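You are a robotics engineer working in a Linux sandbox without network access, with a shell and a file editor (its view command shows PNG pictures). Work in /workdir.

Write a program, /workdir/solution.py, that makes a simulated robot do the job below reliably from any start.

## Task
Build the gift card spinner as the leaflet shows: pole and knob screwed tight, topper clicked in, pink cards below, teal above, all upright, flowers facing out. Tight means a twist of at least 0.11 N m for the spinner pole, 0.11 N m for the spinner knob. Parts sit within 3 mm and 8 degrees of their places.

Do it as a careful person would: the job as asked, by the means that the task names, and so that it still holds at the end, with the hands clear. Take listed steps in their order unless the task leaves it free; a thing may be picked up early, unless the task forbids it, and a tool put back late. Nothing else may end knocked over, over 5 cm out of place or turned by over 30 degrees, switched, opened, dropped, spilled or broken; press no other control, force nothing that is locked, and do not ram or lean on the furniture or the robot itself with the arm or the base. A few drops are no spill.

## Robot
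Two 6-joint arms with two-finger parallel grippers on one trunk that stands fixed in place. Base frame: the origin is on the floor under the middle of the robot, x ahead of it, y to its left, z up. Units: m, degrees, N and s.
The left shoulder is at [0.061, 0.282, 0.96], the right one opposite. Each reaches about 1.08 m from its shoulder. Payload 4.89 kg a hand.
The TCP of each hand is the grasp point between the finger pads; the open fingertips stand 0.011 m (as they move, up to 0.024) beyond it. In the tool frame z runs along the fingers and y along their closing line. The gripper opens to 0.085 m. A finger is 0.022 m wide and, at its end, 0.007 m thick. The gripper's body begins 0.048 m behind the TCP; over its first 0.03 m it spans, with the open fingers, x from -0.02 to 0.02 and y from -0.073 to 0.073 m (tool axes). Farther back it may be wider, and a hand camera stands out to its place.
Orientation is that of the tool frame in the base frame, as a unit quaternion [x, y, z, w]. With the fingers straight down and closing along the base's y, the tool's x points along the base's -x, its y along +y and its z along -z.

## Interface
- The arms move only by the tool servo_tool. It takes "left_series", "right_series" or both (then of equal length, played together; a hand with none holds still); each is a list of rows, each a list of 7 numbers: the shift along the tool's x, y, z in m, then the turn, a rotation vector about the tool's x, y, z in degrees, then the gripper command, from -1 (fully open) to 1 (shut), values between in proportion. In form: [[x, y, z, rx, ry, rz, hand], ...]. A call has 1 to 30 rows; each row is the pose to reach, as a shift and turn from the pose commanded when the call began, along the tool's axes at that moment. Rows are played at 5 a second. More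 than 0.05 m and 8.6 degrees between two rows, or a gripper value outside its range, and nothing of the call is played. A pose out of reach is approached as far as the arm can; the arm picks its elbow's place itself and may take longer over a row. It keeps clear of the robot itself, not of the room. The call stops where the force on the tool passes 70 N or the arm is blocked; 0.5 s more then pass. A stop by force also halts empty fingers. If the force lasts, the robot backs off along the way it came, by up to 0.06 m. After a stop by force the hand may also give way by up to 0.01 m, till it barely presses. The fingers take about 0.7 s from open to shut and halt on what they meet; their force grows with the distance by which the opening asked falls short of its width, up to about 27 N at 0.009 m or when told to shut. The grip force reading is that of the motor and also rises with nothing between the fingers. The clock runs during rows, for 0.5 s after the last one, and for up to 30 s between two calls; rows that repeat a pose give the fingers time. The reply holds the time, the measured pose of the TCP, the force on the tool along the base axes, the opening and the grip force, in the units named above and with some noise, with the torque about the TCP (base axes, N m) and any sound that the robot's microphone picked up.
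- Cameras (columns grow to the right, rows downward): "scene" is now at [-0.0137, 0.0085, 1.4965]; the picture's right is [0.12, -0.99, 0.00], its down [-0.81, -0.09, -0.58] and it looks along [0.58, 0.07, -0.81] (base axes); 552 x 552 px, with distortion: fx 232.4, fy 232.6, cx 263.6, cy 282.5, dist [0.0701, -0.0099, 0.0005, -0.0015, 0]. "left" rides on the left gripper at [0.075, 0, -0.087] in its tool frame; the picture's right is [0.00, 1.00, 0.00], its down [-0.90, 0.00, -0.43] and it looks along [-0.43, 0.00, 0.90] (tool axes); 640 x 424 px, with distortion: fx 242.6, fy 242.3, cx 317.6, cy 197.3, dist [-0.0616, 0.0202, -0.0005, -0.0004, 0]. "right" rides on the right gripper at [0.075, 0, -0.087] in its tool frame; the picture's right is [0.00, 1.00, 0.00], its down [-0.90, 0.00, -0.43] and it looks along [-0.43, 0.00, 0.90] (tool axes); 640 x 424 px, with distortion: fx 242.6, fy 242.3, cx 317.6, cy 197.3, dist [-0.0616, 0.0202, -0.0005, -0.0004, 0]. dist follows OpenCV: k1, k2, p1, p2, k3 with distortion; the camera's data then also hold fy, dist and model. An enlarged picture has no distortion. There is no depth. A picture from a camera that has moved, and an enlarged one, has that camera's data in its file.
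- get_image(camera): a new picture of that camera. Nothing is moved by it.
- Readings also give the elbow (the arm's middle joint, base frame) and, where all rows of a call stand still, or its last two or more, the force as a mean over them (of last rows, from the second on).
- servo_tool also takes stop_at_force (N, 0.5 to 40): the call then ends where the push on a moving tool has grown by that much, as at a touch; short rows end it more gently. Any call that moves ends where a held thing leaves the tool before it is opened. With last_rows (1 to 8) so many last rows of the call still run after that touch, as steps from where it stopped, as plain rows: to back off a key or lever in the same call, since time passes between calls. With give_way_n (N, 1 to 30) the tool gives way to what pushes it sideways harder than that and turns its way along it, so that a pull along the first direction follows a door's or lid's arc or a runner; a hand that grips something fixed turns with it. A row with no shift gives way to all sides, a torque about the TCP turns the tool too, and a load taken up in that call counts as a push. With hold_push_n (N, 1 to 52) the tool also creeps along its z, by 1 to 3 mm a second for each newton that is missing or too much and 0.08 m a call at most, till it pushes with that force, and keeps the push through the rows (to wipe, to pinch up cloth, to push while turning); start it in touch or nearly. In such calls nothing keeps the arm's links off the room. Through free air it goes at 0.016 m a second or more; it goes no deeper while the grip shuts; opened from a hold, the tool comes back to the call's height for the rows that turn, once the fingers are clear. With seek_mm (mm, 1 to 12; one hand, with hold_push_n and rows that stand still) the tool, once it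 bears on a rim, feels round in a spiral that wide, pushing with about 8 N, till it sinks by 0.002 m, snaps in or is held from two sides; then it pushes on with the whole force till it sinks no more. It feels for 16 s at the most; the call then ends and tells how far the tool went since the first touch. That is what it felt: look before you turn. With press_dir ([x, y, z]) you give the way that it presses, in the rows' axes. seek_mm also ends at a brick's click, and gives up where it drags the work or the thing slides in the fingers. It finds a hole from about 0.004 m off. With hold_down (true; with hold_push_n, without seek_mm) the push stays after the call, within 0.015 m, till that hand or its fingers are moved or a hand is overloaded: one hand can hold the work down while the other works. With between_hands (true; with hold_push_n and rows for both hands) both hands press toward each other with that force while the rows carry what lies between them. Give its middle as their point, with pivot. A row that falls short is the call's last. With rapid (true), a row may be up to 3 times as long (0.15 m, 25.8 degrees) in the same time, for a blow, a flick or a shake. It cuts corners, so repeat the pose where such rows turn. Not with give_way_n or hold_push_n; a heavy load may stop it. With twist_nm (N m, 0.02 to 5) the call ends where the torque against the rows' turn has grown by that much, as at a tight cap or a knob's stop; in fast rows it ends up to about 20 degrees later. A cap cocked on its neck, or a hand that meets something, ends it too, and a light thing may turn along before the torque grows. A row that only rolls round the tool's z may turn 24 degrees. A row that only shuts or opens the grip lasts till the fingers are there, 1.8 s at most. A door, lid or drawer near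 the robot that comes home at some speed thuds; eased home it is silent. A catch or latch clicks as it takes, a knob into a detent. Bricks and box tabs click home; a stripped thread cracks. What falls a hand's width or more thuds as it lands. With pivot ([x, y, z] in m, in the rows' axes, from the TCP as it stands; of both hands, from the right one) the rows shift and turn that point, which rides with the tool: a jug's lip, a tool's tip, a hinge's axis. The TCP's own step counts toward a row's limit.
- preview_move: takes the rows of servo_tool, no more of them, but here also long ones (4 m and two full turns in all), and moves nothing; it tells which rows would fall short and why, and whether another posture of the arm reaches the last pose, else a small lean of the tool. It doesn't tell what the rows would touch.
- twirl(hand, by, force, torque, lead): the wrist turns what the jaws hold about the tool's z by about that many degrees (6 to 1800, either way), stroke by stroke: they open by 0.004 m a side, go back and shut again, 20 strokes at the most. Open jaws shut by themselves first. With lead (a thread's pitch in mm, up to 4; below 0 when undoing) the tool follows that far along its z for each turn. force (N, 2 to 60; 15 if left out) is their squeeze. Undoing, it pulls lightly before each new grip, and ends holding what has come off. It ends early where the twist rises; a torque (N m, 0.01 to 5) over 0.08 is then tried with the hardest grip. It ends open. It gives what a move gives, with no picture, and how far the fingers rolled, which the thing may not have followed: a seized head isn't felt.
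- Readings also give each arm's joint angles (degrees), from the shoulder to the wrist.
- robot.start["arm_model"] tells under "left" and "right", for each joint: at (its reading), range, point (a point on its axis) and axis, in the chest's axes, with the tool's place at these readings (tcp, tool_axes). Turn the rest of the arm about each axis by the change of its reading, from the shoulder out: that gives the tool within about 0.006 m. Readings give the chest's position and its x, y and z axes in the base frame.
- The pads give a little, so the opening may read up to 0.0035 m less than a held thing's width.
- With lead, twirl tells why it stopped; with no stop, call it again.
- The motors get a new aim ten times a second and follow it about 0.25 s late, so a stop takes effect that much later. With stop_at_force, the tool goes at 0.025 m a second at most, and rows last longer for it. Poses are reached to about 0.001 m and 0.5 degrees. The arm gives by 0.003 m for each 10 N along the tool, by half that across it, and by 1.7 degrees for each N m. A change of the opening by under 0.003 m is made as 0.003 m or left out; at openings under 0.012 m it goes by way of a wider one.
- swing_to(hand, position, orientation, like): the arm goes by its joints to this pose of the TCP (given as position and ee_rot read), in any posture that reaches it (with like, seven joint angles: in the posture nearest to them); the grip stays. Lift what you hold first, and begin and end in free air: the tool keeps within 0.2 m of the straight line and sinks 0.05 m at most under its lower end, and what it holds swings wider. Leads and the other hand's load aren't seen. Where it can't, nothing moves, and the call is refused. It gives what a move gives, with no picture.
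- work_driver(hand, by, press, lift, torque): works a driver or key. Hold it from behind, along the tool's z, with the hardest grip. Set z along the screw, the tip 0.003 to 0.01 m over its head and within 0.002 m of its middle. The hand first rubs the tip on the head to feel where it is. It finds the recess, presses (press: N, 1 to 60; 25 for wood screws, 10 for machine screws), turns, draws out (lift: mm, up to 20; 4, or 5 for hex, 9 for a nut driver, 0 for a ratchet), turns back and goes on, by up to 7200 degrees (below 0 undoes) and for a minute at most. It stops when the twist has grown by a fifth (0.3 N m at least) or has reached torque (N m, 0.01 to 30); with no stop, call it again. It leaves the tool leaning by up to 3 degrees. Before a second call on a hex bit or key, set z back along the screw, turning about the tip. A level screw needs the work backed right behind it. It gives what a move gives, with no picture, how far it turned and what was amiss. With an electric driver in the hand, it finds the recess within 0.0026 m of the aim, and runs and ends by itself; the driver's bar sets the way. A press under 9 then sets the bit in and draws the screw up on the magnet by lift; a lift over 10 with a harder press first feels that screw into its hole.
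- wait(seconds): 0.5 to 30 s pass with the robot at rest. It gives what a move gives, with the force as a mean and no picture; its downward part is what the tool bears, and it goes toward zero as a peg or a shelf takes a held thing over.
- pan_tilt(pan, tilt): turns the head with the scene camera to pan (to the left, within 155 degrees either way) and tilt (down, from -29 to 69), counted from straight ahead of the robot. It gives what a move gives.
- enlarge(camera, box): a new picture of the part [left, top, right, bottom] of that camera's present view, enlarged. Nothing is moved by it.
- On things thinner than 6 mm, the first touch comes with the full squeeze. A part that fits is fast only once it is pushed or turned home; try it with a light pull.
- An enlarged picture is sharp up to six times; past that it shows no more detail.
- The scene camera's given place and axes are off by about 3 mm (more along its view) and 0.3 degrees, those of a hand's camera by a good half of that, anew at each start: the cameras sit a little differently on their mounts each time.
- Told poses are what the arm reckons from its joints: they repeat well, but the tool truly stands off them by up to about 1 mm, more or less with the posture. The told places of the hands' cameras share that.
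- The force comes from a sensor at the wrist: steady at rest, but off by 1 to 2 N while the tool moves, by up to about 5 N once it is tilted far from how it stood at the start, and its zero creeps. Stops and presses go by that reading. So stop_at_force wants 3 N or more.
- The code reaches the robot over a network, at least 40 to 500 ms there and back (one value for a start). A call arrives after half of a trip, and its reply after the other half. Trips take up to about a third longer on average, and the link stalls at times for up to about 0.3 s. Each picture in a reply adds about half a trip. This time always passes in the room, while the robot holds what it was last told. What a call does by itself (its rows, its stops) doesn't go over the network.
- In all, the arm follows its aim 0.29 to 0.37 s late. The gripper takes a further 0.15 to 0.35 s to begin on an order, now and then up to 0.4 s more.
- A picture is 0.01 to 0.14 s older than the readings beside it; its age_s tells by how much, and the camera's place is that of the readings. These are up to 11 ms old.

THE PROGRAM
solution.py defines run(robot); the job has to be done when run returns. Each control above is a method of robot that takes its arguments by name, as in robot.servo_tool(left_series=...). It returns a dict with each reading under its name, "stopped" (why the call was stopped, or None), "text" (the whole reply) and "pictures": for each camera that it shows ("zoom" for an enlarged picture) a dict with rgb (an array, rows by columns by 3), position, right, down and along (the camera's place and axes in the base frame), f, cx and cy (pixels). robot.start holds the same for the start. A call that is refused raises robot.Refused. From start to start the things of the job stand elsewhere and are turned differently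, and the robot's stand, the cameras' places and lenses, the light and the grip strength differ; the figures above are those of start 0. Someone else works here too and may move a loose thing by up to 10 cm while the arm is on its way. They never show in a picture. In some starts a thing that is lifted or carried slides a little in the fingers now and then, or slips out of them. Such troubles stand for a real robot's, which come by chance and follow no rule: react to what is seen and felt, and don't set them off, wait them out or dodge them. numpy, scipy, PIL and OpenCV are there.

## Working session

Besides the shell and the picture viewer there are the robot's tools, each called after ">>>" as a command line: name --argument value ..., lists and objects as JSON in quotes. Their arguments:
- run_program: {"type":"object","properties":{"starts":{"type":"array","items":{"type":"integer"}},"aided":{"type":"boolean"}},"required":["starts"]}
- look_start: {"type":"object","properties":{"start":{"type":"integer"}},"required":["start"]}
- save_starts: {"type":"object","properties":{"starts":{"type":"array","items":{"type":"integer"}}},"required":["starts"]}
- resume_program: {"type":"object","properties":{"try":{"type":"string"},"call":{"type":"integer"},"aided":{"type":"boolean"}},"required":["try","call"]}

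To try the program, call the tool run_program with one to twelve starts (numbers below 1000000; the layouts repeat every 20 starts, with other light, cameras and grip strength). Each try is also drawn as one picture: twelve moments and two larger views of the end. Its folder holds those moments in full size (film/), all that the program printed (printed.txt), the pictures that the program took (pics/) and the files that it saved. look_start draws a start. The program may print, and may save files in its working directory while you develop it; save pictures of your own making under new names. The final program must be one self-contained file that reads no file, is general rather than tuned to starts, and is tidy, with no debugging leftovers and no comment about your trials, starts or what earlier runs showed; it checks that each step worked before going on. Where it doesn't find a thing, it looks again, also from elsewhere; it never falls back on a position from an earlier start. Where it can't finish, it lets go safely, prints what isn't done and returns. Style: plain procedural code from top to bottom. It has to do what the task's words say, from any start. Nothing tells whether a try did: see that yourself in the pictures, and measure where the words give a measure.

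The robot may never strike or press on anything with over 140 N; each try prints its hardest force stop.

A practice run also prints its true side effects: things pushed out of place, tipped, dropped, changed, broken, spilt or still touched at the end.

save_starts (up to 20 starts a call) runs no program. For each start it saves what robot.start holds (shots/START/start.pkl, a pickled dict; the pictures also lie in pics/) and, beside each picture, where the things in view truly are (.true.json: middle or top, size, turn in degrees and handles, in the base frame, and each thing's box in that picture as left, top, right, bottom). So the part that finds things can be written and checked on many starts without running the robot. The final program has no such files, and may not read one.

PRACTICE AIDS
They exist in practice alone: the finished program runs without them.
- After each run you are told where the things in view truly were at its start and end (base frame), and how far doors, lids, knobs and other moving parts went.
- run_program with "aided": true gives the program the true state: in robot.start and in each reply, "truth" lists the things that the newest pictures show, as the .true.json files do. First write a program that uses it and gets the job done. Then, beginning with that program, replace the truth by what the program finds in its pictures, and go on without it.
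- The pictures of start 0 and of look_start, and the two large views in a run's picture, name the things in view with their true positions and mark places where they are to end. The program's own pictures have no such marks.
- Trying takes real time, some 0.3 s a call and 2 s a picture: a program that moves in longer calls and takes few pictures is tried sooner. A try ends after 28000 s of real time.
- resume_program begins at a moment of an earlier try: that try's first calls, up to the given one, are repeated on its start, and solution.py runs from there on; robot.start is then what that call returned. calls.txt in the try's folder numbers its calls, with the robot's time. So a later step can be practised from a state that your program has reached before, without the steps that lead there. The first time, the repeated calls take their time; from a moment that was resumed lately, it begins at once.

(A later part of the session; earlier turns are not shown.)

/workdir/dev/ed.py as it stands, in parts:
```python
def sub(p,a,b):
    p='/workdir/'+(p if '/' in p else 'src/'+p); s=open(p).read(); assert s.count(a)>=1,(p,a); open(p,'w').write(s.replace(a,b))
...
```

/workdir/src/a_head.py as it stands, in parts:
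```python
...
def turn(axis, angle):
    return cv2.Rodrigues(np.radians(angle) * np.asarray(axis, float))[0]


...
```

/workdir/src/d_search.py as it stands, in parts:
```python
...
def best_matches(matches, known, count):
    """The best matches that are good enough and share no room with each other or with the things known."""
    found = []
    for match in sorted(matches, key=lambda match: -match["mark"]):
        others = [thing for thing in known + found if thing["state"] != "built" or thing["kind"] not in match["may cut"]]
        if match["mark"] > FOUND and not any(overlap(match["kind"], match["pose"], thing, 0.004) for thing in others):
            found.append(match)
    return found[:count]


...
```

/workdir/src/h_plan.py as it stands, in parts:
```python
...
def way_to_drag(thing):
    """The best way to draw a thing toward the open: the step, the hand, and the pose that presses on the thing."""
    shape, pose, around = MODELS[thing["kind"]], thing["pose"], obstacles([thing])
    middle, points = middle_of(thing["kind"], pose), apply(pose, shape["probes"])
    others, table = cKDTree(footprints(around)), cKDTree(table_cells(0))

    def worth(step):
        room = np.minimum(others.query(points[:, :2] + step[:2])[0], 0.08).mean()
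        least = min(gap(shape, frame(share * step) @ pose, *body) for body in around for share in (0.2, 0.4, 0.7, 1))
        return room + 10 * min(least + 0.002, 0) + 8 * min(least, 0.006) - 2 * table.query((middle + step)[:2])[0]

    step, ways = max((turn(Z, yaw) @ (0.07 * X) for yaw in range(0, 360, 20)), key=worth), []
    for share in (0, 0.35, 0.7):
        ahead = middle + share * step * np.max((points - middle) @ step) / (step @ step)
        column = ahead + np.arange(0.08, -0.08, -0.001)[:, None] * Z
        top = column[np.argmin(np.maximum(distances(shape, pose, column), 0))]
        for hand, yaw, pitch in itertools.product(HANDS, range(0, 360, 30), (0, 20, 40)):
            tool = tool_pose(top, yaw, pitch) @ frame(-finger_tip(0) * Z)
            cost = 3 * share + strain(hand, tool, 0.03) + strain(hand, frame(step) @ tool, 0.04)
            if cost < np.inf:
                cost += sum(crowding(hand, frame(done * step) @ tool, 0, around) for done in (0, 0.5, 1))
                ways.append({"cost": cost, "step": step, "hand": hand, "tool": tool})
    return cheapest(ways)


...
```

```bash
cd /workdir && cat src/f_move.py src/g_survey.py; sed -n 1,183p src/h_plan.py
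```

```text
# ---------------------------------------------------------------- moving and looking

def call(control, **arguments):
    reply = getattr(STATE["robot"], control)(**arguments)
    if "left_position" in reply:
        STATE["reading"] = reply
    return reply


def tool_of(hand):
    reading = STATE["reading"]
    return frame(reading[hand + "_position"], Rotation.from_quat(reading[hand + "_ee_rot"]).as_matrix())


def width_of(hand):
    return min(STATE["reading"][hand + "_grip_width"], WIDE)


def load_of(hand):
    """The shape of what the hand holds, and its pose in the tool frame."""
    for thing in things_that_are("held"):
        if thing["hand"] == hand:
            return MODELS[thing["kind"]], thing["held"]
    return None


def play(hand, poses, **options):
    """Moves the tool through the poses. Gives the reason if the robot stopped on the way."""
    start, command = tool_of(hand), 1 - 2 * STATE[hand]["opening"] / WIDE
    while poses:
        count = 30 if len(poses) <= 23 else 20
        steps = [inverse(start) @ pose for pose in poses[:count]]
        rows = [[*step[:3, 3], *Rotation.from_matrix(step[:3, :3]).as_rotvec(degrees=True), command] for step in steps]
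        stopped = call("servo_tool", **{hand + "_series": np.array(rows).tolist()}, **options)["stopped"]
        if stopped:
            return stopped
        start, poses = poses[:count][-1], poses[count:]
    return None


def follow(hand, poses):
    """Moves through the poses and comes to rest at the last. After a push the arm is under tension, and the first
    move falls short by as much; so what is left is made up once. After a knock the goal is not tried again."""
    goal = poses[-1]
    for _ in range(2):
        stopped = play(hand, poses + [goal] * 2)
        if stopped and "left the tool" not in stopped:
            STATE[hand]["dead ends"].append(goal)
            STATE["in doubt"] = True
        if stopped:
            raise Trouble(f"the {hand} hand was stopped: {stopped}")
        if np.linalg.norm(tool_of(hand)[:3, 3] - goal[:3, 3]) < 0.012:
            return
        poses = between(hand, tool_of(hand), goal, 0.01)
    raise Trouble(f"the {hand} hand fell short of its goal")


def glide(hand, goal, step=0.03):
    follow(hand, between(hand, tool_of(hand), goal, step))


def creep(hand, goal, force=5):
    """Moves slowly toward the goal. Gives the reason if the tool met something on the way."""
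    start = tool_of(hand)
    rows = int(np.linalg.norm(goal[:3, 3] - start[:3, 3]) / 0.003) + 1
    return play(hand, [frame(place, goal[:3, :3]) for place in np.linspace(start[:3, 3], goal[:3, 3], rows + 1)[1:]]
                + [goal], stop_at_force=force)


def travel(hand, goal):
    other = "left" if hand == "right" else "right"
    if apart(tool_of(other)[:3, 3], parking(other)[:3, 3]) > 0.02 and not np.allclose(goal, parking(hand)):
        travel(other, parking(other))
    follow(hand, route(hand, tool_of(hand), goal, width_of(hand), load_of(hand)))


def parking(hand):
    return tool_pose([0.42, 0.5 * HANDS[hand], 1.08])


def set_opening(hand, opening):
    STATE[hand]["opening"] = min(opening, WIDE)
    play(hand, [tool_of(hand)])


def raised(pose, height):
    return frame(height * Z) @ pose


def camera_axes(picture):
    return Rotation.from_matrix(np.transpose([picture["right"], picture["down"], picture["along"]])).as_matrix()


def look(hand, points=None):
    """An enlarged picture that takes in the points, or all that is seen before the fingers."""
    state, box, load = STATE[hand], [106, 0, 534, 284], load_of(hand)
    solids = hand_model(round(width_of(hand) * 1000))["solids"][:-2]
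    if points is None:
        solids = solids + ([planes @ inverse(load[1]) for planes in load[0]["solids"]] if load else [])
    else:
        pixels = project({**state["lens"], "into": inverse(tool_of(hand) @ state["mount"])}, points)
        middle = np.clip((pixels.min(0) + pixels.max(0)) / 2, [54, 36], [586, 388])
        half = np.maximum(0.55 * np.ptp(pixels, axis=0) + 12, [54, 36])
        box = [int(value) for value in np.clip([*middle - half, *middle + half], 0, [640, 424] * 2)]
    picture = call("enlarge", camera=hand, box=box)["pictures"]["zoom"]
    tool = frame(tool_of(hand)[:3, 3], camera_axes(picture) @ state["mount"][:3, :3].T)
    view = make_view(picture, tool, state["mount"], solids, state["table colour"])
    state["table colour"] = view["table_colour"]
    return view


def look_at(hand, *things):
    for thing in things_that_are("held"):
        thing["pose"] = tool_of(thing["hand"]) @ thing["held"]
    return look(hand, np.vstack([apply(thing["pose"], MODELS[thing["kind"]]["probes"]) for thing in things]))


# ---------------------------------------------------------------- getting to know the table

# Where the left hand stands to survey the table (x, y, yaw, pitch); the right hand stands opposite.
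LOOKOUTS = [(0.6, 0.08, 0, 0), (0.58, 0.36, 0, 5), (0.78, 0.34, 0, 5), (0.8, 0.38, -130, 0), (0.75, 0.1, -50, 0)]


def view_from(hand, x, y, yaw=0, pitch=0):
    tool = within_reach(hand, tool_pose([x, y * HANDS[hand], 1.08], yaw * HANDS[hand], pitch))
    while clearance(hand, tool, WIDE, obstacles(), load_of(hand)) < ROOM and tool[0, 3] > 0.4:
        tool[0, 3] -= 0.01
    travel(hand, tool)
    return look(hand)


def views_round(place):
    """Close pictures of a place from four sides."""
    hand, views = min(HANDS, key=lambda hand: apart(place, arm_base(hand)) + bool(load_of(hand))), []
    for yaw in heading(place - arm_base(hand)) + np.array([-125, -45, 45, 125]):
        tool = within_reach(hand, tool_pose(place, yaw, 12) @ frame(-0.13 * Z))
        while clearance(hand, tool, WIDE, obstacles(), load_of(hand)) < 1.2 * ROOM and tool[2, 3] < 1.1:
            tool = within_reach(hand, raised(tool, 0.01))
        travel(hand, tool)
        views.append(look(hand))
    return views


def survey(variant):
    """Pictures of the whole table, taken from other places for each variant."""
    views = []
    for hand in HANDS:
        if not load_of(hand):
            set_opening(hand, WIDE)
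        views += [view_from(hand, x - 0.04 * variant, y + 0.07 * variant, yaw + 25 * variant, pitch)
                  for x, y, yaw, pitch in LOOKOUTS]
    return views


def calibrate(hand):
    """Finds how the hand's camera truly sits, from a picture of the open finger pads."""
    set_opening(hand, WIDE)
    for lookout in LOOKOUTS:
        view_from(hand, *lookout)
        view = {**look(hand, apply(tool_of(hand), PADS["points"])), "hand": ([], np.eye(4))}
        freedoms = [shift(axis, 0.005) for axis in view["tool"][:3, :3].T]
        tool, mark = max((fit(PADS, view["tool"] @ frame(depth * Z), [view], freedoms, rounds=4)
                          for depth in (-0.004, 0, 0.004)), key=lambda result: result[1])
        if mark > 0.45:
            STATE[hand]["mount"] = inverse(tool) @ view["pose"]
            return
    raise Trouble(f"the {hand} camera does not show its fingers")


def missing():
    kinds = [thing["kind"] for thing in STATE["things"]]
    return {kind: count - kinds.count(kind) for kind, count in COUNTS.items() if kinds.count(kind) < count}


def forget(thing):
    STATE["things"] = [other for other in STATE["things"] if other is not thing]


def refute(thing):
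    """Forgets a thing that is not as it seemed."""
    forget(thing)
    STATE["refuted"].append((thing["kind"], thing["pose"]))


def search_area():
    """The cells of the grid that an arm reaches and that no board covers."""
    cells = over_table(GRID.reshape(-1, 2), 0.001)
    area = np.min([np.linalg.norm(cells - arm_base(hand), axis=1) for hand in HANDS], axis=0) < 1.1
    for board in STATE["boards"]:
        area &= distances(*board, cells) > 0
    return area.reshape(GRID.shape[:2])


def find_spinner(views):
    """Shifts and turns what is built to where it is seen now. A bare foot that has been moved counts as loose again."""
    built = spinner_parts()
    feet = best_matches(search("foot", views, [], search_area()), [], 1)
    if not feet:
        return False
    way = feet[0]["pose"][:3, 3] - built[0]["pose"][:3, 3]
    for thing in built:
        thing.update(pose=frame(way) @ thing["pose"],
                     state="loose" if len(built) == 1 and np.linalg.norm(way) > 0.02 else "built")
    for carousel in things_that_are("built", "carousel"):
        measure(tier_of(carousel), nearest_views(views, carousel["pose"][:3, 3]), [twist(Z, 45)])
    measure(built, nearest_views(views, built[-1]["pose"][:3, 3]), [shift(X, 0.004), shift(Y, 0.004)])
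    return True


def find_in_place(kind, views):
    """The matches of the next part at its seats on the spinner, where it may have dropped in."""
    matches, yaws = [], range(0, 1 if kind in CARDS else MODELS[kind]["period"] or 1, 30)
    for host, seat in (goals[0] for goals in seats_for(kind)):
        seat = host["pose"] @ seat
        near, others = nearest_views(views, middle_of(kind, seat)), occluders(STATE["things"], [], seat[:3, 3])
        freedoms = [shift(X, 0.002), shift(Y, 0.002), shift(Z, 0.008)] + [twist(Z, 18)] * (len(yaws) > 1)
        pose, mark = max((fit(MODELS[kind], seat @ frame(axes=turn(Z, yaw)), near, freedoms, others, rivals=3)
                          for yaw in yaws), key=lambda result: result[1])
        matches.append(match_at(kind, pose, mark, may_cut=COUNTS))
    return matches


def is_plain(match):
    """Whether a match is a good one, and is on its seat or else has nothing to lean on."""
    return match["mark"] > PLAIN and (bool(match["may cut"]) or all(
        gap(MODELS[match["kind"]], match["pose"], *body) > 0.003 for body in obstacles()))


def find(kind, count, views):
    """So many more things of a kind. One that has been lost and isn't plain to see at rest on the table or in its
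    place is looked for from close by, at any angle."""
    matches = find_in_place(kind, views) if next_part() == kind else []
    found = best_matches(matches + search(kind, views, STATE["things"], search_area()), STATE["things"], count)
    if STATE["table"] is None or kind in ("foot", "block") or len(found) == count and all(map(is_plain, found)):
        return found
    close = views_round(stray_place(kind, views))
    views += close
    matches += search_strays(kind, close, stray_place(kind, views))
    return best_matches(matches + search(kind, views, STATE["things"], search_area()), STATE["things"], count)


def take_stock():
    """Surveys the table, from more places if need be, till each thing that is missing or in doubt has been found."""
    views, new = [], []
    for _ in range(3):
        if not STATE["in doubt"] and set(missing()) <= {"block"}:
            break
        views += survey(next(STATE["variants"]))
        STATE["boards"] = find_boards(views)
        STATE["things"] = [thing for thing in STATE["things"] if not among(thing, new)]
        if things_that_are("built") and not find_spinner(views):
            continue
        for thing in things_that_are("loose"):
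            near = nearest_views(views, middle_of(thing["kind"], thing["pose"]))
            if near and measure([thing], near, level_freedoms(thing["kind"], thing["pose"], 0.003, 3), 1) < FOUND:
                forget(thing)
        known = list(STATE["things"])
        for kind, count in missing().items():
            STATE["things"] += find(kind, count, views)
        new = [thing for thing in STATE["things"] if not among(thing, known)]
        STATE["in doubt"] = False
    for card in filter(in_holder, new):
        card["pose"] = card["pose"] @ frame(axes=turn(Z, 180 * (card["pose"][0, 0] > 0)))
        note_slot(card)
    if STATE["in doubt"] or set(missing()) - {"block"}:
        raise Trouble("not to be found: " + (", ".join(missing()) or "the spinner"))
    if STATE["table"] is None:
        STATE["table"] = ConvexHull(footprints(obstacles()[len(STATE["boards"]):])).equations


def begin(robot):
    STATE.update(robot=robot, reading=robot.start, things=[], boards=[], slots=[], refuted=[], table=None,
                 variants=itertools.cycle((0, 1, -1)))
    STATE["in doubt"] = True
    for hand in HANDS:
        picture = robot.start["pictures"][hand]
        STATE[hand] = {"opening": WIDE, "table colour": None, "dead ends": [],
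                       "lens": {"f": picture["f"], "centre": np.array([picture["cx"], picture["cy"]])},
                       "mount": inverse(tool_of(hand)) @ frame(picture["position"], camera_axes(picture))}


# ---------------------------------------------------------------- planning how to carry a thing

# For each kind of thing: the height on its z at which the pads take it, and its width there.
GRIPS = {"foot": (0.048, 0.01), "carousel": (0.027, 0.024), "pink": (0.066, 0.056), "teal": (0.066, 0.056),
         "topper": (0.042, 0.0555), "ring": (0.0155, 0.03), "pole": (0.074, 0.025), "knob": (0.024, 0.028)}
# For each part: how far it slides from its first touch to its seat, how much of that is screwed or pressed, and the
# least and most pitch at which it is put in. The topper goes in with the camera low, where it shows the peg.
FITTINGS = {"ring": (0.059, 0, -9, 9), "carousel": (0.047, 0, -9, 9), "pole": (0.012, 0.005, -9, 9),
            "knob": (0.012, 0.007, -9, 9), "pink": (0.022, 0, -59, 59), "teal": (0.022, 0, -59, 59),
            "topper": (0.014, 0.004, -20, 74)}
SLACK = 0.016


def fingertips(kind, tool):
    """The height of the lowest corner of the fingertips, when they are round the thing."""
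    width = GRIPS[kind][1]
    corners = itertools.product((-0.011, 0.011), (-width / 2 - SLACK, width / 2 + SLACK), [finger_tip(width)])
    return apply(tool, list(corners))[:, 2].min()


def grip_on(kind, pose):
    """Where the pads take the thing, in its own frame, and its width there.
    One that is upside down is taken by its other end, a carousel then by a pocket."""
    height, width = GRIPS[kind]
    if pose[2, 2] > -0.5 or kind == "topper":
        return height * Z, width
    if kind == "carousel":
        return apply(POCKETS[0], 0.012 * Z), 0.064
    return apply(other_end(kind), height * Z), width


def grip_pose(kind, pose, spin, pitch, skew=0):
    """The tool's pose for a grip that closes along the thing's y, turned by the spin about the thing's z."""
    (point, width), pose = grip_on(kind, pose), pose @ frame(axes=turn(Z, spin))
    lean = turn(Z, heading(pose[:3, 1]) - 90 + skew) @ turn(X, elevation(pose[:3, 1]))
    tool = frame(apply(pose, point), lean) @ tool_pose(0, 0, pitch) @ frame((0.012 - finger_tip(width)) * Z)
    return raised(tool, max(0, TABLE + 0.0015 - fingertips(kind, tool)))


def rise_over(kind, pose, tool):
    """How far the tool has to rise for the fingertips to be over the thing."""
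    return apply(pose, MODELS[kind]["probes"])[:, 2].max() + 0.012 - fingertips(kind, tool)


def strain(hand, tool, rise):
    """A cost for how hard the pose is on the arm. It is infinite if the pose, or that so much over it, is out of
    reach, or if no way led there before."""
    over = raised(tool, rise)
    if not (reaches(hand, tool, 0.004) and reaches(hand, over, 0.004)) or any(
            np.allclose(over[:3], pose[:3], atol=[0.2, 0.2, 0.2, 0.02]) for pose in STATE[hand]["dead ends"]):
        return np.inf
    _, stretch, roll = arm_shape(hand, tool)
    return (tool_angles(tool)[1] / 30) ** 2 + (tool[2, 1] / 0.3) ** 2 + (roll / 170) ** 4 + (stretch / 0.8) ** 12


def crowding(hand, tool, opening, around):
    room = min(clearance(hand, tool, opening, around), 0.03)
    return 0.02 / room if room > 0.002 else np.inf


def grips_for(thing, at_foot=False):
    """The grips that can be had on the thing as it is: cost, hand, the tool's pose in the thing's frame, and width.
    A lying thing may be taken a little askew, for the closing jaws turn it straight, and a lying card at its foot
    if its head is hemmed in."""
    kind, pose = thing["kind"], thing["pose"]
    if thing["state"] == "held":
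        return [(0, thing["hand"], inverse(thing["held"]), thing["width"])]
    step, grips = MODELS[kind]["period"] or (30 if spins(kind, pose) else 180), []
    taken = pose @ other_end(kind) if at_foot else pose
    (point, width), around = grip_on(kind, taken), obstacles([thing])
    skews, fingers = (0, -15, 15) if abs(pose[2, 2]) < 0.9 else (0,), hand_model(round(1000 * (width + SLACK)))
    for spin, skew, pitch in itertools.product(range(0, 360, step), skews, range(-60, 41, 10)):
        tool = grip_pose(kind, taken, spin, pitch, skew)
        centred = abs(apply(inverse(tool) @ taken, turn(Z, spin) @ point)[1]) < 0.002
        if centred and abs(tool[2, 1]) < 0.7 and gap(fingers, tool, MODELS[kind], pose) > 0.002:
            for hand in HANDS:
                cost = strain(hand, tool, rise_over(kind, pose, tool)) + abs(skew) / 2
                cost += crowding(hand, tool, width + SLACK, around) if cost < np.inf else 0
                grips += [(cost, hand, inverse(pose) @ tool, width)] * int(cost < np.inf)
    return grips if grips or at_foot or kind not in CARDS or abs(pose[2, 2]) > 0.5 else grips_for(thing, True)


def best_way(thing, grips, goals):
    """The cheapest way to take the thing to one of the goals with one grip; its cost is infinite if there is none.
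    A goal is the thing that it is to sit on, or None for the table, and the pose relative to that.
    A card goes onto the spinner only if its flower has been seen, or will be as it is picked up."""
    kind, ways = thing["kind"], []
    for (cost, hand, grip, width), (host, seat) in itertools.product(grips, goals):
        if host and kind in CARDS and not thing.get("checked") and (grip @ STATE[hand]["mount"])[0, 3] < 0.045:
            continue
        tool = (host["pose"] if host else np.eye(4)) @ seat @ grip
        least, most = FITTINGS[kind][2:] if host else (-65, 45)
        fall = max(TABLE - fingertips(kind, tool), 0)
        if abs(tool[2, 1]) < 0.1 and least < tool_angles(tool)[1] < most and fall < 0.02:
            rise = FITTINGS[kind][0] + 0.012 if host else 0.03
            ways.append({"cost": cost + strain(hand, tool, rise) + 6000 * fall, "thing": thing, "hand": hand,
                         "grip": grip, "width": width, "host": host, "seat": seat, "rise": rise, "tool": tool})
    best, around = {"cost": np.inf}, obstacles([thing])
    for way in sorted(ways, key=lambda way: way["cost"]):
        if way["cost"] + 0.6 >= best["cost"]:
            break
        way["cost"] += crowding(way["hand"], way["tool"], way["width"] + SLACK, around)
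        best = cheapest([best, way])
    return best


def cheapest(ways):
    return min(ways, key=lambda way: way["cost"], default={"cost": np.inf})


def footprints(bodies):
    return np.vstack([apply(pose, shape["probes"])[:, :2] for shape, pose in bodies])


def inset(places):
    """How far the places lie among the things that stood on the table at first."""
    return -(places[..., :2] @ STATE["table"][:, :2].T + STATE["table"][:, 2]).max(-1)


def table_cells(margin=0.015):
    """Places that are on the table, for they lie by a margin among the things that stood on it."""
    cells = GRID[::3, ::3].reshape(-1, 2)
    return cells[inset(cells) > margin]


def free_spots(thing, reserved):
    """A few places within easy reach where the thing has room, the best first."""
    cells, radius = table_cells(), np.linalg.norm(MODELS[thing["kind"]]["probes"][:, :2], axis=1).max()
    room = cKDTree(footprints(obstacles([thing]) + reserved)).query(cells)[0] - radius
    reach = np.min([np.linalg.norm(cells - arm_base(hand)[:2], axis=1) for hand in HANDS], axis=0)
    worth = (np.minimum(room, 0.08) + np.minimum(inset(cells), 0.05) - 0.5 * np.maximum(reach - 0.74, 0)
             - 0.08 * np.linalg.norm(cells - thing["pose"][:2, 3], axis=1))
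    worth[(room < max(0.018, 0.045 - radius)) | (reach > 0.84) | (reach < 0.5)] = -np.inf
    spots = []
    while len(spots) < 8 and worth.max() > -np.inf:
        spots.append(cells[worth.argmax()])
        worth[np.linalg.norm(cells - spots[-1], axis=1) < 0.06] = -np.inf
    return spots


def places_to_rest(thing, reserved):
    """For one spot after another: groups of like goals, and the goals that stand there.
    A card stands only in an empty slot of a holder, unless it can't be aimed."""
    kind, standing = thing["kind"], []
    slotted = kind in CARDS and not thing.get("askew")
    if slotted:
        standing = [(None, slot @ frame(axes=turn(Z, yaw))) for slot in STATE["slots"] for yaw in (0, 180)
                    if all(apart(slot[:3, 3], card["pose"][:3, 3]) > 0.03 for card in things_that_are("loose", *CARDS))]
        yield [[goal] for goal in standing], standing
    faces = [frame(axes=turn(Z, spin)) for spin in range(0, 360, MODELS[kind]["period"] or 180)]
    for spot in free_spots(thing, reserved):
        poses = [resting(kind, stance, spot, yaw) for stance in STANCES[kind] for yaw in range(0, 360, 30)]
        lying = [[(None, pose @ face) for face in faces] for pose in poses if pose[2, 2] < 0.9]
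        if not slotted:
            standing = [(None, pose) for pose in poses if pose[2, 2] > 0.9 and pose[2, 3] < TABLE + 0.001]
        yield [standing] * (not slotted) + lying, standing


def cost_from(thing, pose, onward, standing):
    """What it would cost to take the thing from this pose to an onward goal, or first to stand it up."""
    now = dict(thing)
    thing.update(pose=pose, state="loose")
    grips = grips_for(thing)
    costs = [best_way(thing, grips, onward)["cost"], 100]
    if pose[2, 2] < 0.9:
        costs.append(best_way(thing, grips, standing)["cost"] + 15)
    thing.update(now)
    return min(costs)


def way_to_table(thing, onward=(), reserved=()):
    """The best way to set the thing down with room round it, so that it can go on to the onward goals."""
    grips, best = grips_for(thing), {"cost": np.inf}
    for groups, standing in places_to_rest(thing, list(reserved)):
        for way in (best_way(thing, grips, goals) for goals in groups):
            if onward and way["cost"] < best["cost"]:
                way["cost"] += cost_from(thing, way["seat"], onward, standing)
            best = cheapest([best, way])
        if best["cost"] < 15:
            break
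    return best
```

```bash
cd /workdir && cat src/i_handle.py src/j_job.py
```

```text
# ---------------------------------------------------------------- handling

def find_closely(hand, thing, reach, swing):
    """Measures a loose thing anew in a close picture. Tells whether it lies the way round that it seemed to."""
    view, kind, seeming = look_at(hand, thing), thing["kind"], thing["pose"]
    mark = measure([thing], [view], level_freedoms(kind, seeming, reach, swing), 0.6 * SEEN)
    pose = right_way_round(thing, view)
    same_way = pose is thing["pose"]
    if not same_way:
        thing.update(pose=pose, swaps=thing.get("swaps", 0) + 1)
        mark = measure([thing], [view], level_freedoms(kind, pose, reach, swing))
    if mark < SEEN or thing.get("swaps", 0) > 4:
        thing["pose"] = seeming
        refute(thing)
        raise Trouble(f"the {kind} is not where it was")
    return same_way


def squared(kind, held):
    """The thing's pose in the tool frame once the closing jaws have turned it straight and centred it."""
    across, period = heading(held[1, :3]), MODELS[kind]["period"]
    across -= wrap(across - 90, period) if period else 0
    held = moved(held, np.zeros(3), np.r_[0, 0, 0, np.cross(held[:3, :3] @ turn(Z, across) @ X, Y)])
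    return frame(held[:3, 3] * [1, 0, 1], held[:3, :3])


def pick_up(way):
    """Tells whether it took the thing; it does not if the thing turns out to lie the other way round."""
    thing, hand, grip = way["thing"], way["hand"], way["grip"]
    kind, width = thing["kind"], way["width"]
    rise = rise_over(kind, thing["pose"], thing["pose"] @ grip)
    set_opening(hand, width + SLACK)
    travel(hand, raised(thing["pose"] @ grip, rise))
    if not find_closely(hand, thing, 0.012, 15):
        return False
    glide(hand, raised(thing["pose"] @ grip, rise))
    touch = creep(hand, thing["pose"] @ grip)
    if measure([thing], [look_at(hand, thing)], level_freedoms(kind, thing["pose"], 0.005, 6)) < SEEN:
        refute(thing)
        raise Trouble(f"the {kind} is not seen between the fingers")
    if in_holder(thing):
        note_slot(thing)
    miss = inverse(thing["pose"] @ grip) @ tool_of(hand)
    if np.linalg.norm(miss[:3, 3]) > 0.005:
        raise Trouble(f"the fingers do not get round the {kind}: {touch}")
    if np.linalg.norm(miss[:3, 3]) > 0.0007:
        creep(hand, thing["pose"] @ grip)
    set_opening(hand, max(width - 0.012, 0))
    if not -0.005 < width_of(hand) - width < 0.003:
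        refute(thing)
        raise Trouble(f"the jaws read {width_of(hand):.3f} m on the {kind}")
    thing.update(state="held", hand=hand, width=width, held=squared(kind, inverse(tool_of(hand)) @ thing["pose"]))
    draw_out(hand)
    return True


def draw_out(hand):
    """Raises the hand straight up till it and its load are clear of what is round them."""
    for rise in np.arange(0.02, 0.1, 0.01):
        tool = raised(tool_of(hand), rise)
        if clearance(hand, tool, width_of(hand), obstacles(), load_of(hand)) > 0.006 or not reaches(hand, tool, 0.003):
            break
    glide(hand, tool, 0.008)


def check_hold(thing):
    """Measures how the thing sits in the fingers. It counts as having slid, tipped or sunk far only if that explains
    the picture clearly better. Tells whether it was seen."""
    view, results = look_at(thing["hand"], thing), []
    start = view["tool"] @ thing["held"]
    across, closing, along = view["tool"][:3, :3].T
    spin = [twist(start[:3, 2], 7)] if MODELS[thing["kind"]]["period"] else []
    settle = [shift(across, 0.0005), shift(closing, 0.0007), twist(across, 0.7)] + spin
    slide = [shift(across, 0.008), shift(along, 0.008)] + spin
    for weight, sunk, steps in ((1, 0, [settle]), (0.93, 0, [slide, settle]), (0.9, 0.015, [slide, settle]),
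                                (0.9, 0, [slide + [twist(closing, 12)], settle])):
        thing["pose"] = raised(start, -sunk)
        mark = [measure([thing], [view], freedoms, 0) for freedoms in steps][-1]
        results.append((weight * mark, thing["pose"]))
    mark, pose = max(results, key=lambda result: result[0])
    thing["pose"] = pose if mark > SEEN else start
    thing["held"] = inverse(view["tool"]) @ thing["pose"]
    return mark > SEEN


def height_freedom(view):
    """In a flat view a thing's height is left free, or a slight error in it would pass for a large one in range."""
    return [shift(Z, 0.0025)] if view["pose"][2, 2] > -0.5 else []


def sight_spinner(view):
    """Measures where the spinner's axis is, and how its topmost carousel is turned."""
    built, height = spinner_parts(), height_freedom(view)
    carousels = [thing for thing in built if thing["kind"] == "carousel"]
    measure(built, [view], [shift(X, 0.008), shift(Y, 0.008)] + height)
    if carousels:
        measure(tier_of(carousels[-1]), [view], [twist(Z, 30)])
    mark = measure(built, [view], [shift(X, 0.002), shift(Y, 0.002)] + height)
    for thing in built[::-1]:
        thing["pose"] = raised(thing["pose"], TABLE - built[0]["pose"][2, 3])
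    if mark < SEEN:
        STATE["in doubt"] = True
        raise Trouble("the spinner is not where it was")


def goal_of(way):
    """The tool's pose that puts the thing, as it sits in the fingers now, at its goal."""
    return (way["host"]["pose"] if way["host"] else np.eye(4)) @ way["seat"] @ inverse(way["thing"]["held"])


def bring_over(way):
    """Carries the thing over its goal and lines it up by what the camera shows."""
    thing, hand = way["thing"], way["hand"]
    travel(hand, raised(goal_of(way), way["rise"]))
    for _ in range(3):
        if not check_hold(thing) and not thing.get("askew"):
            thing["askew"] = True
            raise Trouble(f"the {thing['kind']} is not seen straight in the fingers")
        if way["host"]:
            sight_spinner(look_at(hand, *spinner_parts()))
        step = inverse(tool_of(hand)) @ raised(goal_of(way), way["rise"])
        glide(hand, raised(goal_of(way), way["rise"]), 0.01)
        if np.linalg.norm(step[:3, 3]) < 0.004:
            break


def balk(thing, why):
    """Gives up lowering a thing. At the second time it is taken to sit askew in the fingers, and is gripped anew."""
    thing.update(askew=thing.get("balked", False), balked=True)
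    raise Trouble(f"the {thing['kind']} {why}")


def slide_in(way):
    """Lowers the part onto its seat. Where it bears on a rim it is first pushed harder, then feels for the opening;
    but not the topper, which that would tip in the fingers."""
    thing, hand, kind = way["thing"], way["hand"], way["thing"]["kind"]
    goal = raised(goal_of(way), FITTINGS[kind][1])
    for touches, spiral in enumerate((0, 1.5, 1.5, 3, 3, 0)):
        height = tool_of(hand)[2, 3]
        creep(hand, frame([*tool_of(hand)[:2, 3], goal[2, 3] - 0.003], goal[:3, :3]), 8 if spiral else 4)
        if tool_of(hand)[2, 3] < goal[2, 3] + 0.003 or apart(tool_of(hand)[:3, 3], goal[:3, 3]) > 0.006:
            break
        if spiral and tool_of(hand)[2, 3] > height - 0.0015:
            if kind == "topper":
                break
            play(hand, [tool_of(hand)] * 3, hold_push_n=8, seek_mm=spiral, press_dir=(-tool_of(hand)[2, :3]).tolist())
    if touches:
        check_hold(thing)
    off = inverse(goal_of(way) @ thing["held"]) @ tool_of(hand) @ thing["held"]
    if off[2, 3] > FITTINGS[kind][1] + 0.003 or np.hypot(*off[:2, 3]) > 0.006 or off[2, 2] < 0.98:
        balk(thing, "does not go in")


def open_and_rise(hand, thing):
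    set_opening(hand, width_of(hand) + SLACK)
    rise = rise_over(thing["kind"], thing["pose"], tool_of(hand))
    glide(hand, within_reach(hand, raised(tool_of(hand), rise), 0), 0.012)


def let_go(thing):
    thing.update(state="loose", pose=tool_of(thing["hand"]) @ thing["held"])
    open_and_rise(thing["hand"], thing)


def set_down(way):
    """Lowers the thing till the table bears it, and lets go. One that sat askew in the fingers is looked for anew."""
    thing, hand, kind = way["thing"], way["hand"], way["thing"]["kind"]
    askew, goal = thing.pop("askew", False), goal_of(way)
    if in_holder({"kind": kind, "pose": way["seat"]}):
        slide_in(way)
    creep(hand, frame([*tool_of(hand)[:2, 3], goal[2, 3] - 0.004], goal[:3, :3]), 14 if kind == "foot" else 4)
    if not askew and tool_of(hand)[2, 3] > goal[2, 3] + 0.008 and fingertips(kind, tool_of(hand)) > TABLE + 0.003:
        STATE["in doubt"] = True
        balk(thing, "meets something over the table")
    let_go(thing)
    thing["pose"] = way["seat"]
    if askew:
        forget(thing)


def twirl(hand, **arguments):
    stopped = call("twirl", hand=hand, force=20, **arguments)["stopped"]
    STATE[hand]["opening"] = width_of(hand)
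    return stopped


def reach_round(hand, thing):
    """Lowers the open fingers, straight from above, round a part that stands on the spinner's axis."""
    tool = grip_pose(thing["kind"], thing["pose"], tool_angles(tool_of(hand))[0] - heading(thing["pose"][:3, 0]), 0)
    set_opening(hand, GRIPS[thing["kind"]][1] + SLACK)
    glide(hand, frame([*tool[:2, 3], tool_of(hand)[2, 3]], tool[:3, :3]))
    creep(hand, tool)
    if tool_of(hand)[2, 3] > tool[2, 3] + 0.004:
        raise Trouble(f"the fingers do not get round the {thing['kind']}")


def screw_tight(hand, thing):
    """Turns the part till it is tight, and tells whether it is. At a second go it is first backed off its thread."""
    reach_round(hand, thing)
    if thing.get("turned"):
        twirl(hand, by=-720, lead=-1.25)
    thing["turned"], stopped = True, None
    for _ in range(5):
        stopped = stopped or twirl(hand, by=1800, torque=0.2, lead=1.25)
    open_and_rise(hand, thing)
    return "torque" in (stopped or "")


def resists_pull(hand, thing):
    reach_round(hand, thing)
    set_opening(hand, GRIPS[thing["kind"]][1] - 0.012)
    tool = tool_of(hand)
    stopped = creep(hand, raised(tool, 0.006), 4)
    glide(hand, tool)
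    open_and_rise(hand, thing)
    return bool(stopped)


def press_home(hand, topper):
    """Presses on the sign's top edge with the shut fingertips. Tells whether it clicked in, or else resists a pull."""
    top, yaw = apply(topper["pose"], 0.055 * Z), heading(topper["pose"][:3, 0])
    tool = min((tool_pose(top + finger_tip(0) * Z, yaw + half) for half in (0, 180)),
               key=lambda tool: abs(arm_shape(hand, tool)[2]))
    travel(hand, raised(tool, 0.02))
    set_opening(hand, 0)
    creep(hand, raised(tool, -0.008))
    play(hand, [tool_of(hand)] * 15, hold_push_n=35)
    clicked = any(sound in STATE["reading"]["text"] for sound in ("snap", "click"))
    glide(hand, raised(tool, 0.015), 0.012)
    set_opening(hand, WIDE)
    return clicked or resists_pull(hand, topper)


def height_off_seat(way):
    """Looks at the spinner and tells how far the part stands over its seat."""
    thing, hand, kind = way["thing"], way["hand"], way["thing"]["kind"]
    sight_spinner(look_at(hand, thing, *spinner_parts()))
    seat = way["host"]["pose"] @ way["seat"]
    thing["pose"] = seat if kind in CARDS else frame(seat[:3, 3], turn(Z, heading(thing["pose"][:3, 0])))
    view = look_at(hand, thing)
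    if kind in CARDS:
        measure([thing], [view], [shift(seat[:3, 0], 0.002), shift(seat[:3, 1], 0.002), twist(seat[:3, 1], 5)])
    elif MODELS[kind]["period"]:
        measure([thing], [view], [shift(X, 0.001), shift(Y, 0.001), twist(Z, 20)] + height_freedom(view))
    results, sideways = [], [] if MODELS[kind]["period"] else [shift(view["tool"][:3, 1], 0.002)]
    for weight, start, reach in ((1, thing["pose"], 0.001), (0.9, raised(thing["pose"], 0.008), 0.008)):
        thing["pose"] = start
        results.append((weight * measure([thing], [view], [shift(Z, reach)] + sideways, 0), thing["pose"]))
    mark, thing["pose"] = max(results, key=lambda result: result[0])
    if mark < SEEN:
        refute(thing)
        raise Trouble(f"the {kind} is not seen on the spinner")
    return thing["pose"][2, 3] - seat[2, 3]


def make_fast(way):
    """Screws or presses home a part that stands at its place, if it needs that, and checks that it is seated."""
    thing, kind = way["thing"], way["thing"]["kind"]
    height, fast = height_off_seat(way), not FITTINGS[kind][1]
    if not fast and height < FITTINGS[kind][1] + 0.004:
        fast = (press_home if kind == "topper" else screw_tight)(way["hand"], thing)
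        height = height_off_seat(way)
    if height > 0.003 or not fast:
        raise Trouble(f"the {kind} is not home: it stands {1000 * height:.0f} mm over its seat")
    seat = way["host"]["pose"] @ way["seat"]
    pose = seat if kind in CARDS else frame(seat[:3, 3], thing["pose"][:3, :3])
    thing.update(state="built", host=way["host"], pose=pose)


def carry(way):
    """Takes the thing to its goal."""
    if way["thing"]["state"] == "held" or pick_up(way):
        bring_over(way)
        if way["host"]:
            slide_in(way)
            let_go(way["thing"])
            make_fast(way)
        else:
            set_down(way)


def drag_clear(thing):
    """Presses on the thing with the shut fingertips and draws it a step toward the open. It is then looked for anew."""
    way = way_to_drag(thing)
    if way["cost"] == np.inf:
        refute(thing)
        raise Trouble(f"no hand gets at the {thing['kind']}")
    hand, tool = way["hand"], way["tool"]
    set_opening(hand, 0)
    travel(hand, raised(tool, 0.03))
    find_closely(hand, thing, 0.008, 12)
    forget(thing)
    if creep(hand, raised(tool, -0.012), 4):
        start = tool_of(hand)
        play(hand, between(hand, start, frame(way["step"]) @ start, 0.005), hold_push_n=5,
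             press_dir=(-start[2, :3]).tolist())
    glide(hand, raised(tool_of(hand), 0.04), 0.012)


def move_aside(thing, onward=(), reserved=()):
    """Sets the thing down on a handier spot, or drags it if no grip can be had on it."""
    way = way_to_table(thing, onward, reserved)
    if way["cost"] < np.inf:
        carry(way)
    elif thing["state"] == "loose":
        drag_clear(thing)
    else:
        raise Trouble(f"there is no place to set the {thing['kind']} down")


# ---------------------------------------------------------------- the job

ORDER = ["ring", "carousel", "pole"] + ["pink"] * 4 + ["carousel", "knob"] + ["teal"] * 4 + ["topper"]
SEATS = {"ring": 0.016, "carousel": 0.028, "pole": 0.063, "knob": 0.178}


def next_part():
    """The kind of part that goes onto the spinner next; None before the foot is set up and when all are on."""
    return [None, *ORDER, None][len(spinner_parts())]


def set_up_foot():
    """One step toward a foot that stands where both arms reach round it."""
    foot = next(thing for thing in STATE["things"] if thing["kind"] == "foot")
    spot, in_way = place_for_foot(foot)
    goals = [(None, resting("foot", STANCES["foot"][0], spot, yaw)) for yaw in range(0, 360, 30)]
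    held = things_that_are("held")
    if foot["state"] == "loose" and apart(spot, foot["pose"][:3, 3]) < 0.004 and not in_way and not held:
        foot["state"] = "built"
        return
    thing = (held + in_way + [foot])[0]
    way = best_way(foot, grips_for(foot), goals) if thing is foot else {"cost": np.inf}
    if way["cost"] < np.inf:
        carry(way)
    else:
        move_aside(thing, reserved=[(MODELS["foot"], goals[0][1])])


def seats_for(kind):
    """The goals for the next part of a kind, in one list for each place that is still empty."""
    foot, carousels = things_that_are("built", "foot")[0], things_that_are("built", "carousel")
    top = max(carousels, key=lambda thing: thing["pose"][2, 3], default=None)
    if kind in CARDS:
        return [[(top, raised(pocket, 0.004))] for pocket in POCKETS
                if all(apart(apply(top["pose"], pocket[:3, 3]), card["pose"][:3, 3]) > 0.02 for card in tier_of(top))]
    if kind == "topper" or kind == "carousel" and top:
        height = 0.057 if kind == "topper" else 0.115
        return [[(top, frame(height * Z, turn(Z, yaw))) for yaw in range(0, 360, 90)]]
    return [[(foot, frame(SEATS[kind] * Z, turn(Z, yaw))) for yaw in range(0, 360, 30)]]


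def stands_at(thing, goal):
    """Whether a loose part stands so near its seat that it only has to be made fast."""
    kind, off = thing["kind"], inverse(goal[0]["pose"] @ goal[1]) @ thing["pose"]
    return (thing["state"] == "loose" and np.hypot(*off[:2, 3]) < 0.008 and off[2, 2] > 0.98
            and off[2, 3] < FITTINGS[kind][1] + 0.004
            and (kind not in CARDS or off[0, 0] > 0))


def add_part(kind):
    """One step toward the next part: into its place if one grip does that, else onto a handier spot.
    A part that lies on the spinner or against it goes first, and so does the place that the fewest parts can reach."""
    loose, places = things_that_are("loose", kind), seats_for(kind)
    touching = [thing for thing in loose if any(overlap(kind, thing["pose"], part, -0.008) for part in spinner_parts())]
    things = things_that_are("held") or touching or loose
    there = [goal for goal in sum(places, []) if stands_at(things[0], goal)]
    if there:
        way = best_way(things[0], grips_for(things[0]), there)
        if way["cost"] < np.inf:
            set_opening(way["hand"], GRIPS[kind][1] + SLACK)
            travel(way["hand"], raised(way["tool"], rise_over(kind, things[0]["pose"], way["tool"])))
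            return make_fast(way)
    grips = [grips_for(thing) for thing in things]
    ways = [[best_way(thing, its, goals) for thing, its in zip(things, grips)] for goals in places]
    ways = [[way for way in row if way["cost"] < np.inf and not way["thing"].get("askew")] for row in ways]
    if any(ways):
        return carry(cheapest(min(filter(None, ways), key=lambda row: sum(way["cost"] < 12 for way in row))))
    return move_aside(max(zip(things, grips), key=lambda pair: len(pair[1]))[0], sum(places, []))


def back_off():
    """After a mishap: finds out what the hands still hold, and raises them."""
    for hand in HANDS:
        for thing in things_that_are("held"):
            if thing["hand"] == hand and abs(width_of(hand) - thing["width"]) > 0.006:
                forget(thing)
        if not load_of(hand) and STATE[hand]["opening"] < width_of(hand) + 0.002:
            set_opening(hand, width_of(hand) + SLACK)
        if tool_of(hand)[2, 3] < 1.05:
            draw_out(hand)


def attempt(step, *arguments):
    """Takes a step. Tells whether it went as planned; if not, it says why."""
    try:
        step(*arguments)
    except (Trouble, STATE["robot"].Refused) as trouble:
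        print("Setback:", trouble)
        return False
    return True


def next_step():
    take_stock()
    if spinner_parts():
        add_part(next_part())
    else:
        set_up_foot()


def build():
    """Takes one step after another, and gives up after two dozen in a row that add nothing to the spinner."""
    idle = 0
    while len(spinner_parts()) <= len(ORDER) and idle < 24:
        count = len(spinner_parts())
        if not attempt(next_step):
            attempt(back_off)
        idle = 0 if len(spinner_parts()) > count else idle + 1


def run(robot):
    begin(robot)
    for hand in HANDS:
        attempt(calibrate, hand)
    build()
    for thing in things_that_are("held"):
        thing["askew"] = True
        attempt(move_aside, thing)
    for hand in HANDS:
        attempt(travel, hand, parking(hand))
    left = ORDER[max(len(spinner_parts()) - 1, 0):]
    print("Not done: " + ", ".join(left) if left else "The spinner is built.")
```

```bash
cd /workdir && cat dev/ed.py && cat dev/drops.py && cat dev/t66.py && cat build.sh
```

```text
def sub(p,a,b):
    p='/workdir/'+(p if '/' in p else 'src/'+p); s=open(p).read(); assert s.count(a)>=1,(p,a); open(p,'w').write(s.replace(a,b))
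def cut(p,a,b,new=''):
    p='/workdir/'+(p if '/' in p else 'src/'+p); s=open(p).read(); i=s.index(a); j=s.index(b,i) if b else len(s); open(p,'w').write(s[:i]+new+s[j:])


# ================= dev: forced drops at random points of a carry
MOST_TROUBLES = 12
_DROP = {'rng': None, 'n': 0}
_travel = travel
def travel(hand, goal):
    if _DROP['rng'] is None: _DROP['rng'] = np.random.default_rng(int(abs(STATE['robot'].start['left_position'][0]) * 1e6) + int(STATE['robot'].start['pictures']['scene']['rgb'].sum()))
    rng = _DROP['rng']
    held = [t for t in things_that_are('held') if t['hand'] == hand]
    if held and not np.allclose(goal, parking(hand)) and _DROP['n'] < 4 and rng.random() < (0.15 if held[0]['kind'] in CARDS else 0.3):
        other = "left" if hand == "right" else "right"
        poses = route(hand, tool_of(hand), goal, width_of(hand), load_of(hand))
        k = int(rng.uniform(.15, .9) * len(poses)) + 1
        if k > 20: _play(hand, poses[:k - 20]); start = poses[k - 21]; poses = poses[k - 20:]; k = 20
        else: start = tool_of(hand)
        shut, wide = 1 - 2 * STATE[hand]['opening'] / WIDE, max(-1, 1 - 2 * (width_of(hand) + .012) / WIDE)
        rows = []
        for i, p in enumerate(poses[:k + 4]):
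            s = inverse(start) @ p; rows.append([*s[:3, 3], *Rotation.from_matrix(s[:3, :3]).as_rotvec(degrees=True), shut if i < k - 1 else wide])
        rows += [rows[-1]] * 2
        call('servo_tool', **{hand + '_series': np.array(rows).tolist()})
        _DROP['n'] += 1
        log('DROP', held[0]['kind'], brief(poses[min(k, len(poses) - 1)]), 'axis', [np.round(t['pose'][:2, 3], 3) for t in STATE['things'] if t['kind'] == 'foot'])
        _play(hand, [tool_of(hand)])
        raise Trouble('forced drop')
    _travel(hand, goal)
exec(open('/workdir/dev/lib.py').read())
def state_at(run, pk, after):
    restore(run, pk)
    f = next(f for f in fits_of('/workdir/runs/' + run) if f['views'][0] > after)
    STATE['things'] = [dict(t, pose=np.array(t['pose'])) for t in f['before']]
    return STATE['things'][f['first']]
run = '024_start118'; pk = max(int(f[-7:-4]) for f in glob.glob(f'/workdir/runs/{run}/s???.pkl') if int(f[-7:-4]) < 286)
for after in (286, 367, 456, 497):
    t = state_at(run, pk, after); w = way_to_drag(t)
    n = t['pose'][:3, 0] * np.sign(t['pose'][2, 0])
    print(t['kind'], middle_of('pink', t['pose']), 'downhill', n, 'step', w['step'], round(w['cost'], 1), w['tool'][:3, 3], [np.round(x['pose'][:2, 3], 3) for x in STATE['things'] if x['kind'] in ('block', 'carousel')])
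run = '024_start125'; R = '/workdir/runs/' + run; restore(run, max(int(f[-7:-4]) for f in glob.glob(R + '/s???.pkl') if int(f[-7:-4]) < 100))
close = [view_of(R, n) for n in (104, 106, 108, 110)]
STATE['things'] = [t for t in STATE['things'] if not (t['kind'] == 'carousel' and t['state'] == 'held')]
m = best_matches(search_strays('carousel', close, np.array([.54, -.129, .784])), STATE['things'], 1); print(len(m), m[0]['mark'], m[0]['pose'])
STATE['things'] += m; g = grips_for(m[0]); print(len(g))
w = way_to_table(m[0], sum(seats_for('carousel'), [])); print(w['cost'])
w = way_to_drag(m[0]); print(w['cost'], w.get('step'), w.get('tool'))
ims = [draw(v, [('carousel', m[0]['pose'])], 1, 90) for v in close]; sheet(ims, '/workdir/m.png', 4, (320, 320))
#!/bin/sh
# build.sh            -> final solution.py
# build.sh dev [file] -> with logging (and another run())
cd /workdir
if [ "$1" = dev ]; then cat src/*.py dev/log.py $2 > solution.py; else cat src/*.py > solution.py; fi
python -m py_compile solution.py && wc -l solution.py
```

```bash
cd /workdir && export OMP_NUM_THREADS=1 OPENBLAS_NUM_THREADS=1 && python3 - <<'E'
exec(open('dev/ed.py').read())
sub('h_plan.py','''    step, ways = max((turn(Z, yaw) @ (0.07 * X) for yaw in range(0, 360, 20)), key=worth), []
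''','''    steps = [turn(Z, yaw) @ (length * X) for yaw in range(0, 360, 20) for length in (0.03, 0.07)]
    step, ways = max(steps, key=worth), []
''')
sub('d_search.py','''        others = [thing for thing in known + found if thing["state"] != "built" or thing["kind"] not in match["may cut"]]
''','''        others = [thing for thing in known + found
                  if thing["state"] != "built" or thing["kind"] not in match["may cut"]]
''')
E
./build.sh && timeout 500 python3 dev/t66.py; python3 dev/lint.py; awk 'length > 120' src/*.py
```

```text
1849 solution.py
pink [ 0.7922 -0.2263  0.7577] downhill [-0.4776 -0.0979  0.8731] step [-0.015  0.026  0.   ] 4.7 [ 0.7845 -0.2131  0.7819] [array([ 0.685, -0.161]), array([0.62 , 0.149]), array([ 0.831, -0.205])]
pink [ 0.7967 -0.2031  0.7559] downhill [-0.4174 -0.1664  0.8934] step [ 0.0052 -0.0295  0.    ] 5.5 [ 0.7992 -0.2178  0.781 ] [array([ 0.685, -0.161]), array([0.62 , 0.149]), array([ 0.84 , -0.191])]
pink [ 0.7977 -0.1785  0.7555] downhill [-0.3433 -0.2219  0.9126] step [-0.0052 -0.0295  0.    ] 2.9 [ 0.7977 -0.1785  0.7827] [array([ 0.685, -0.161]), array([0.621, 0.149]), array([ 0.85 , -0.163])]
pink [ 0.799  -0.1662  0.7547] downhill [-0.2973 -0.2706  0.9156] step [-0.0122  0.0689  0.    ] 3.2 [ 0.799  -0.1662  0.7809] [array([ 0.685, -0.161]), array([0.62 , 0.149]), array([ 0.85 , -0.163])]
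1 0.4622660869824023 [[-0.6716  0.5313 -0.5163  0.577 ]
 [-0.1302 -0.7707 -0.6238 -0.1128]
 [-0.7294 -0.3517  0.5868  0.8111]
 [ 0.      0.      0.      1.    ]]
61
6.906804539846202
2.3331755670222565 [-0.0122 -0.0689  0.    ] [[-1.      0.      0.      0.5682]
 [ 0.      1.      0.     -0.1234]
 [-0.      0.     -1.      0.8592]
 [ 0.      0.      0.      1.    ]]
unused run
```

```bash
cd /workdir && rm -rf src_ctx11a && cp -r src src_ctx11a && sed -i 's/^MOST_TROUBLES = 12/MOST_TROUBLES = 10/' dev/drops.py && ./build.sh dev dev/drops.py
```

```text
1995 solution.py
```

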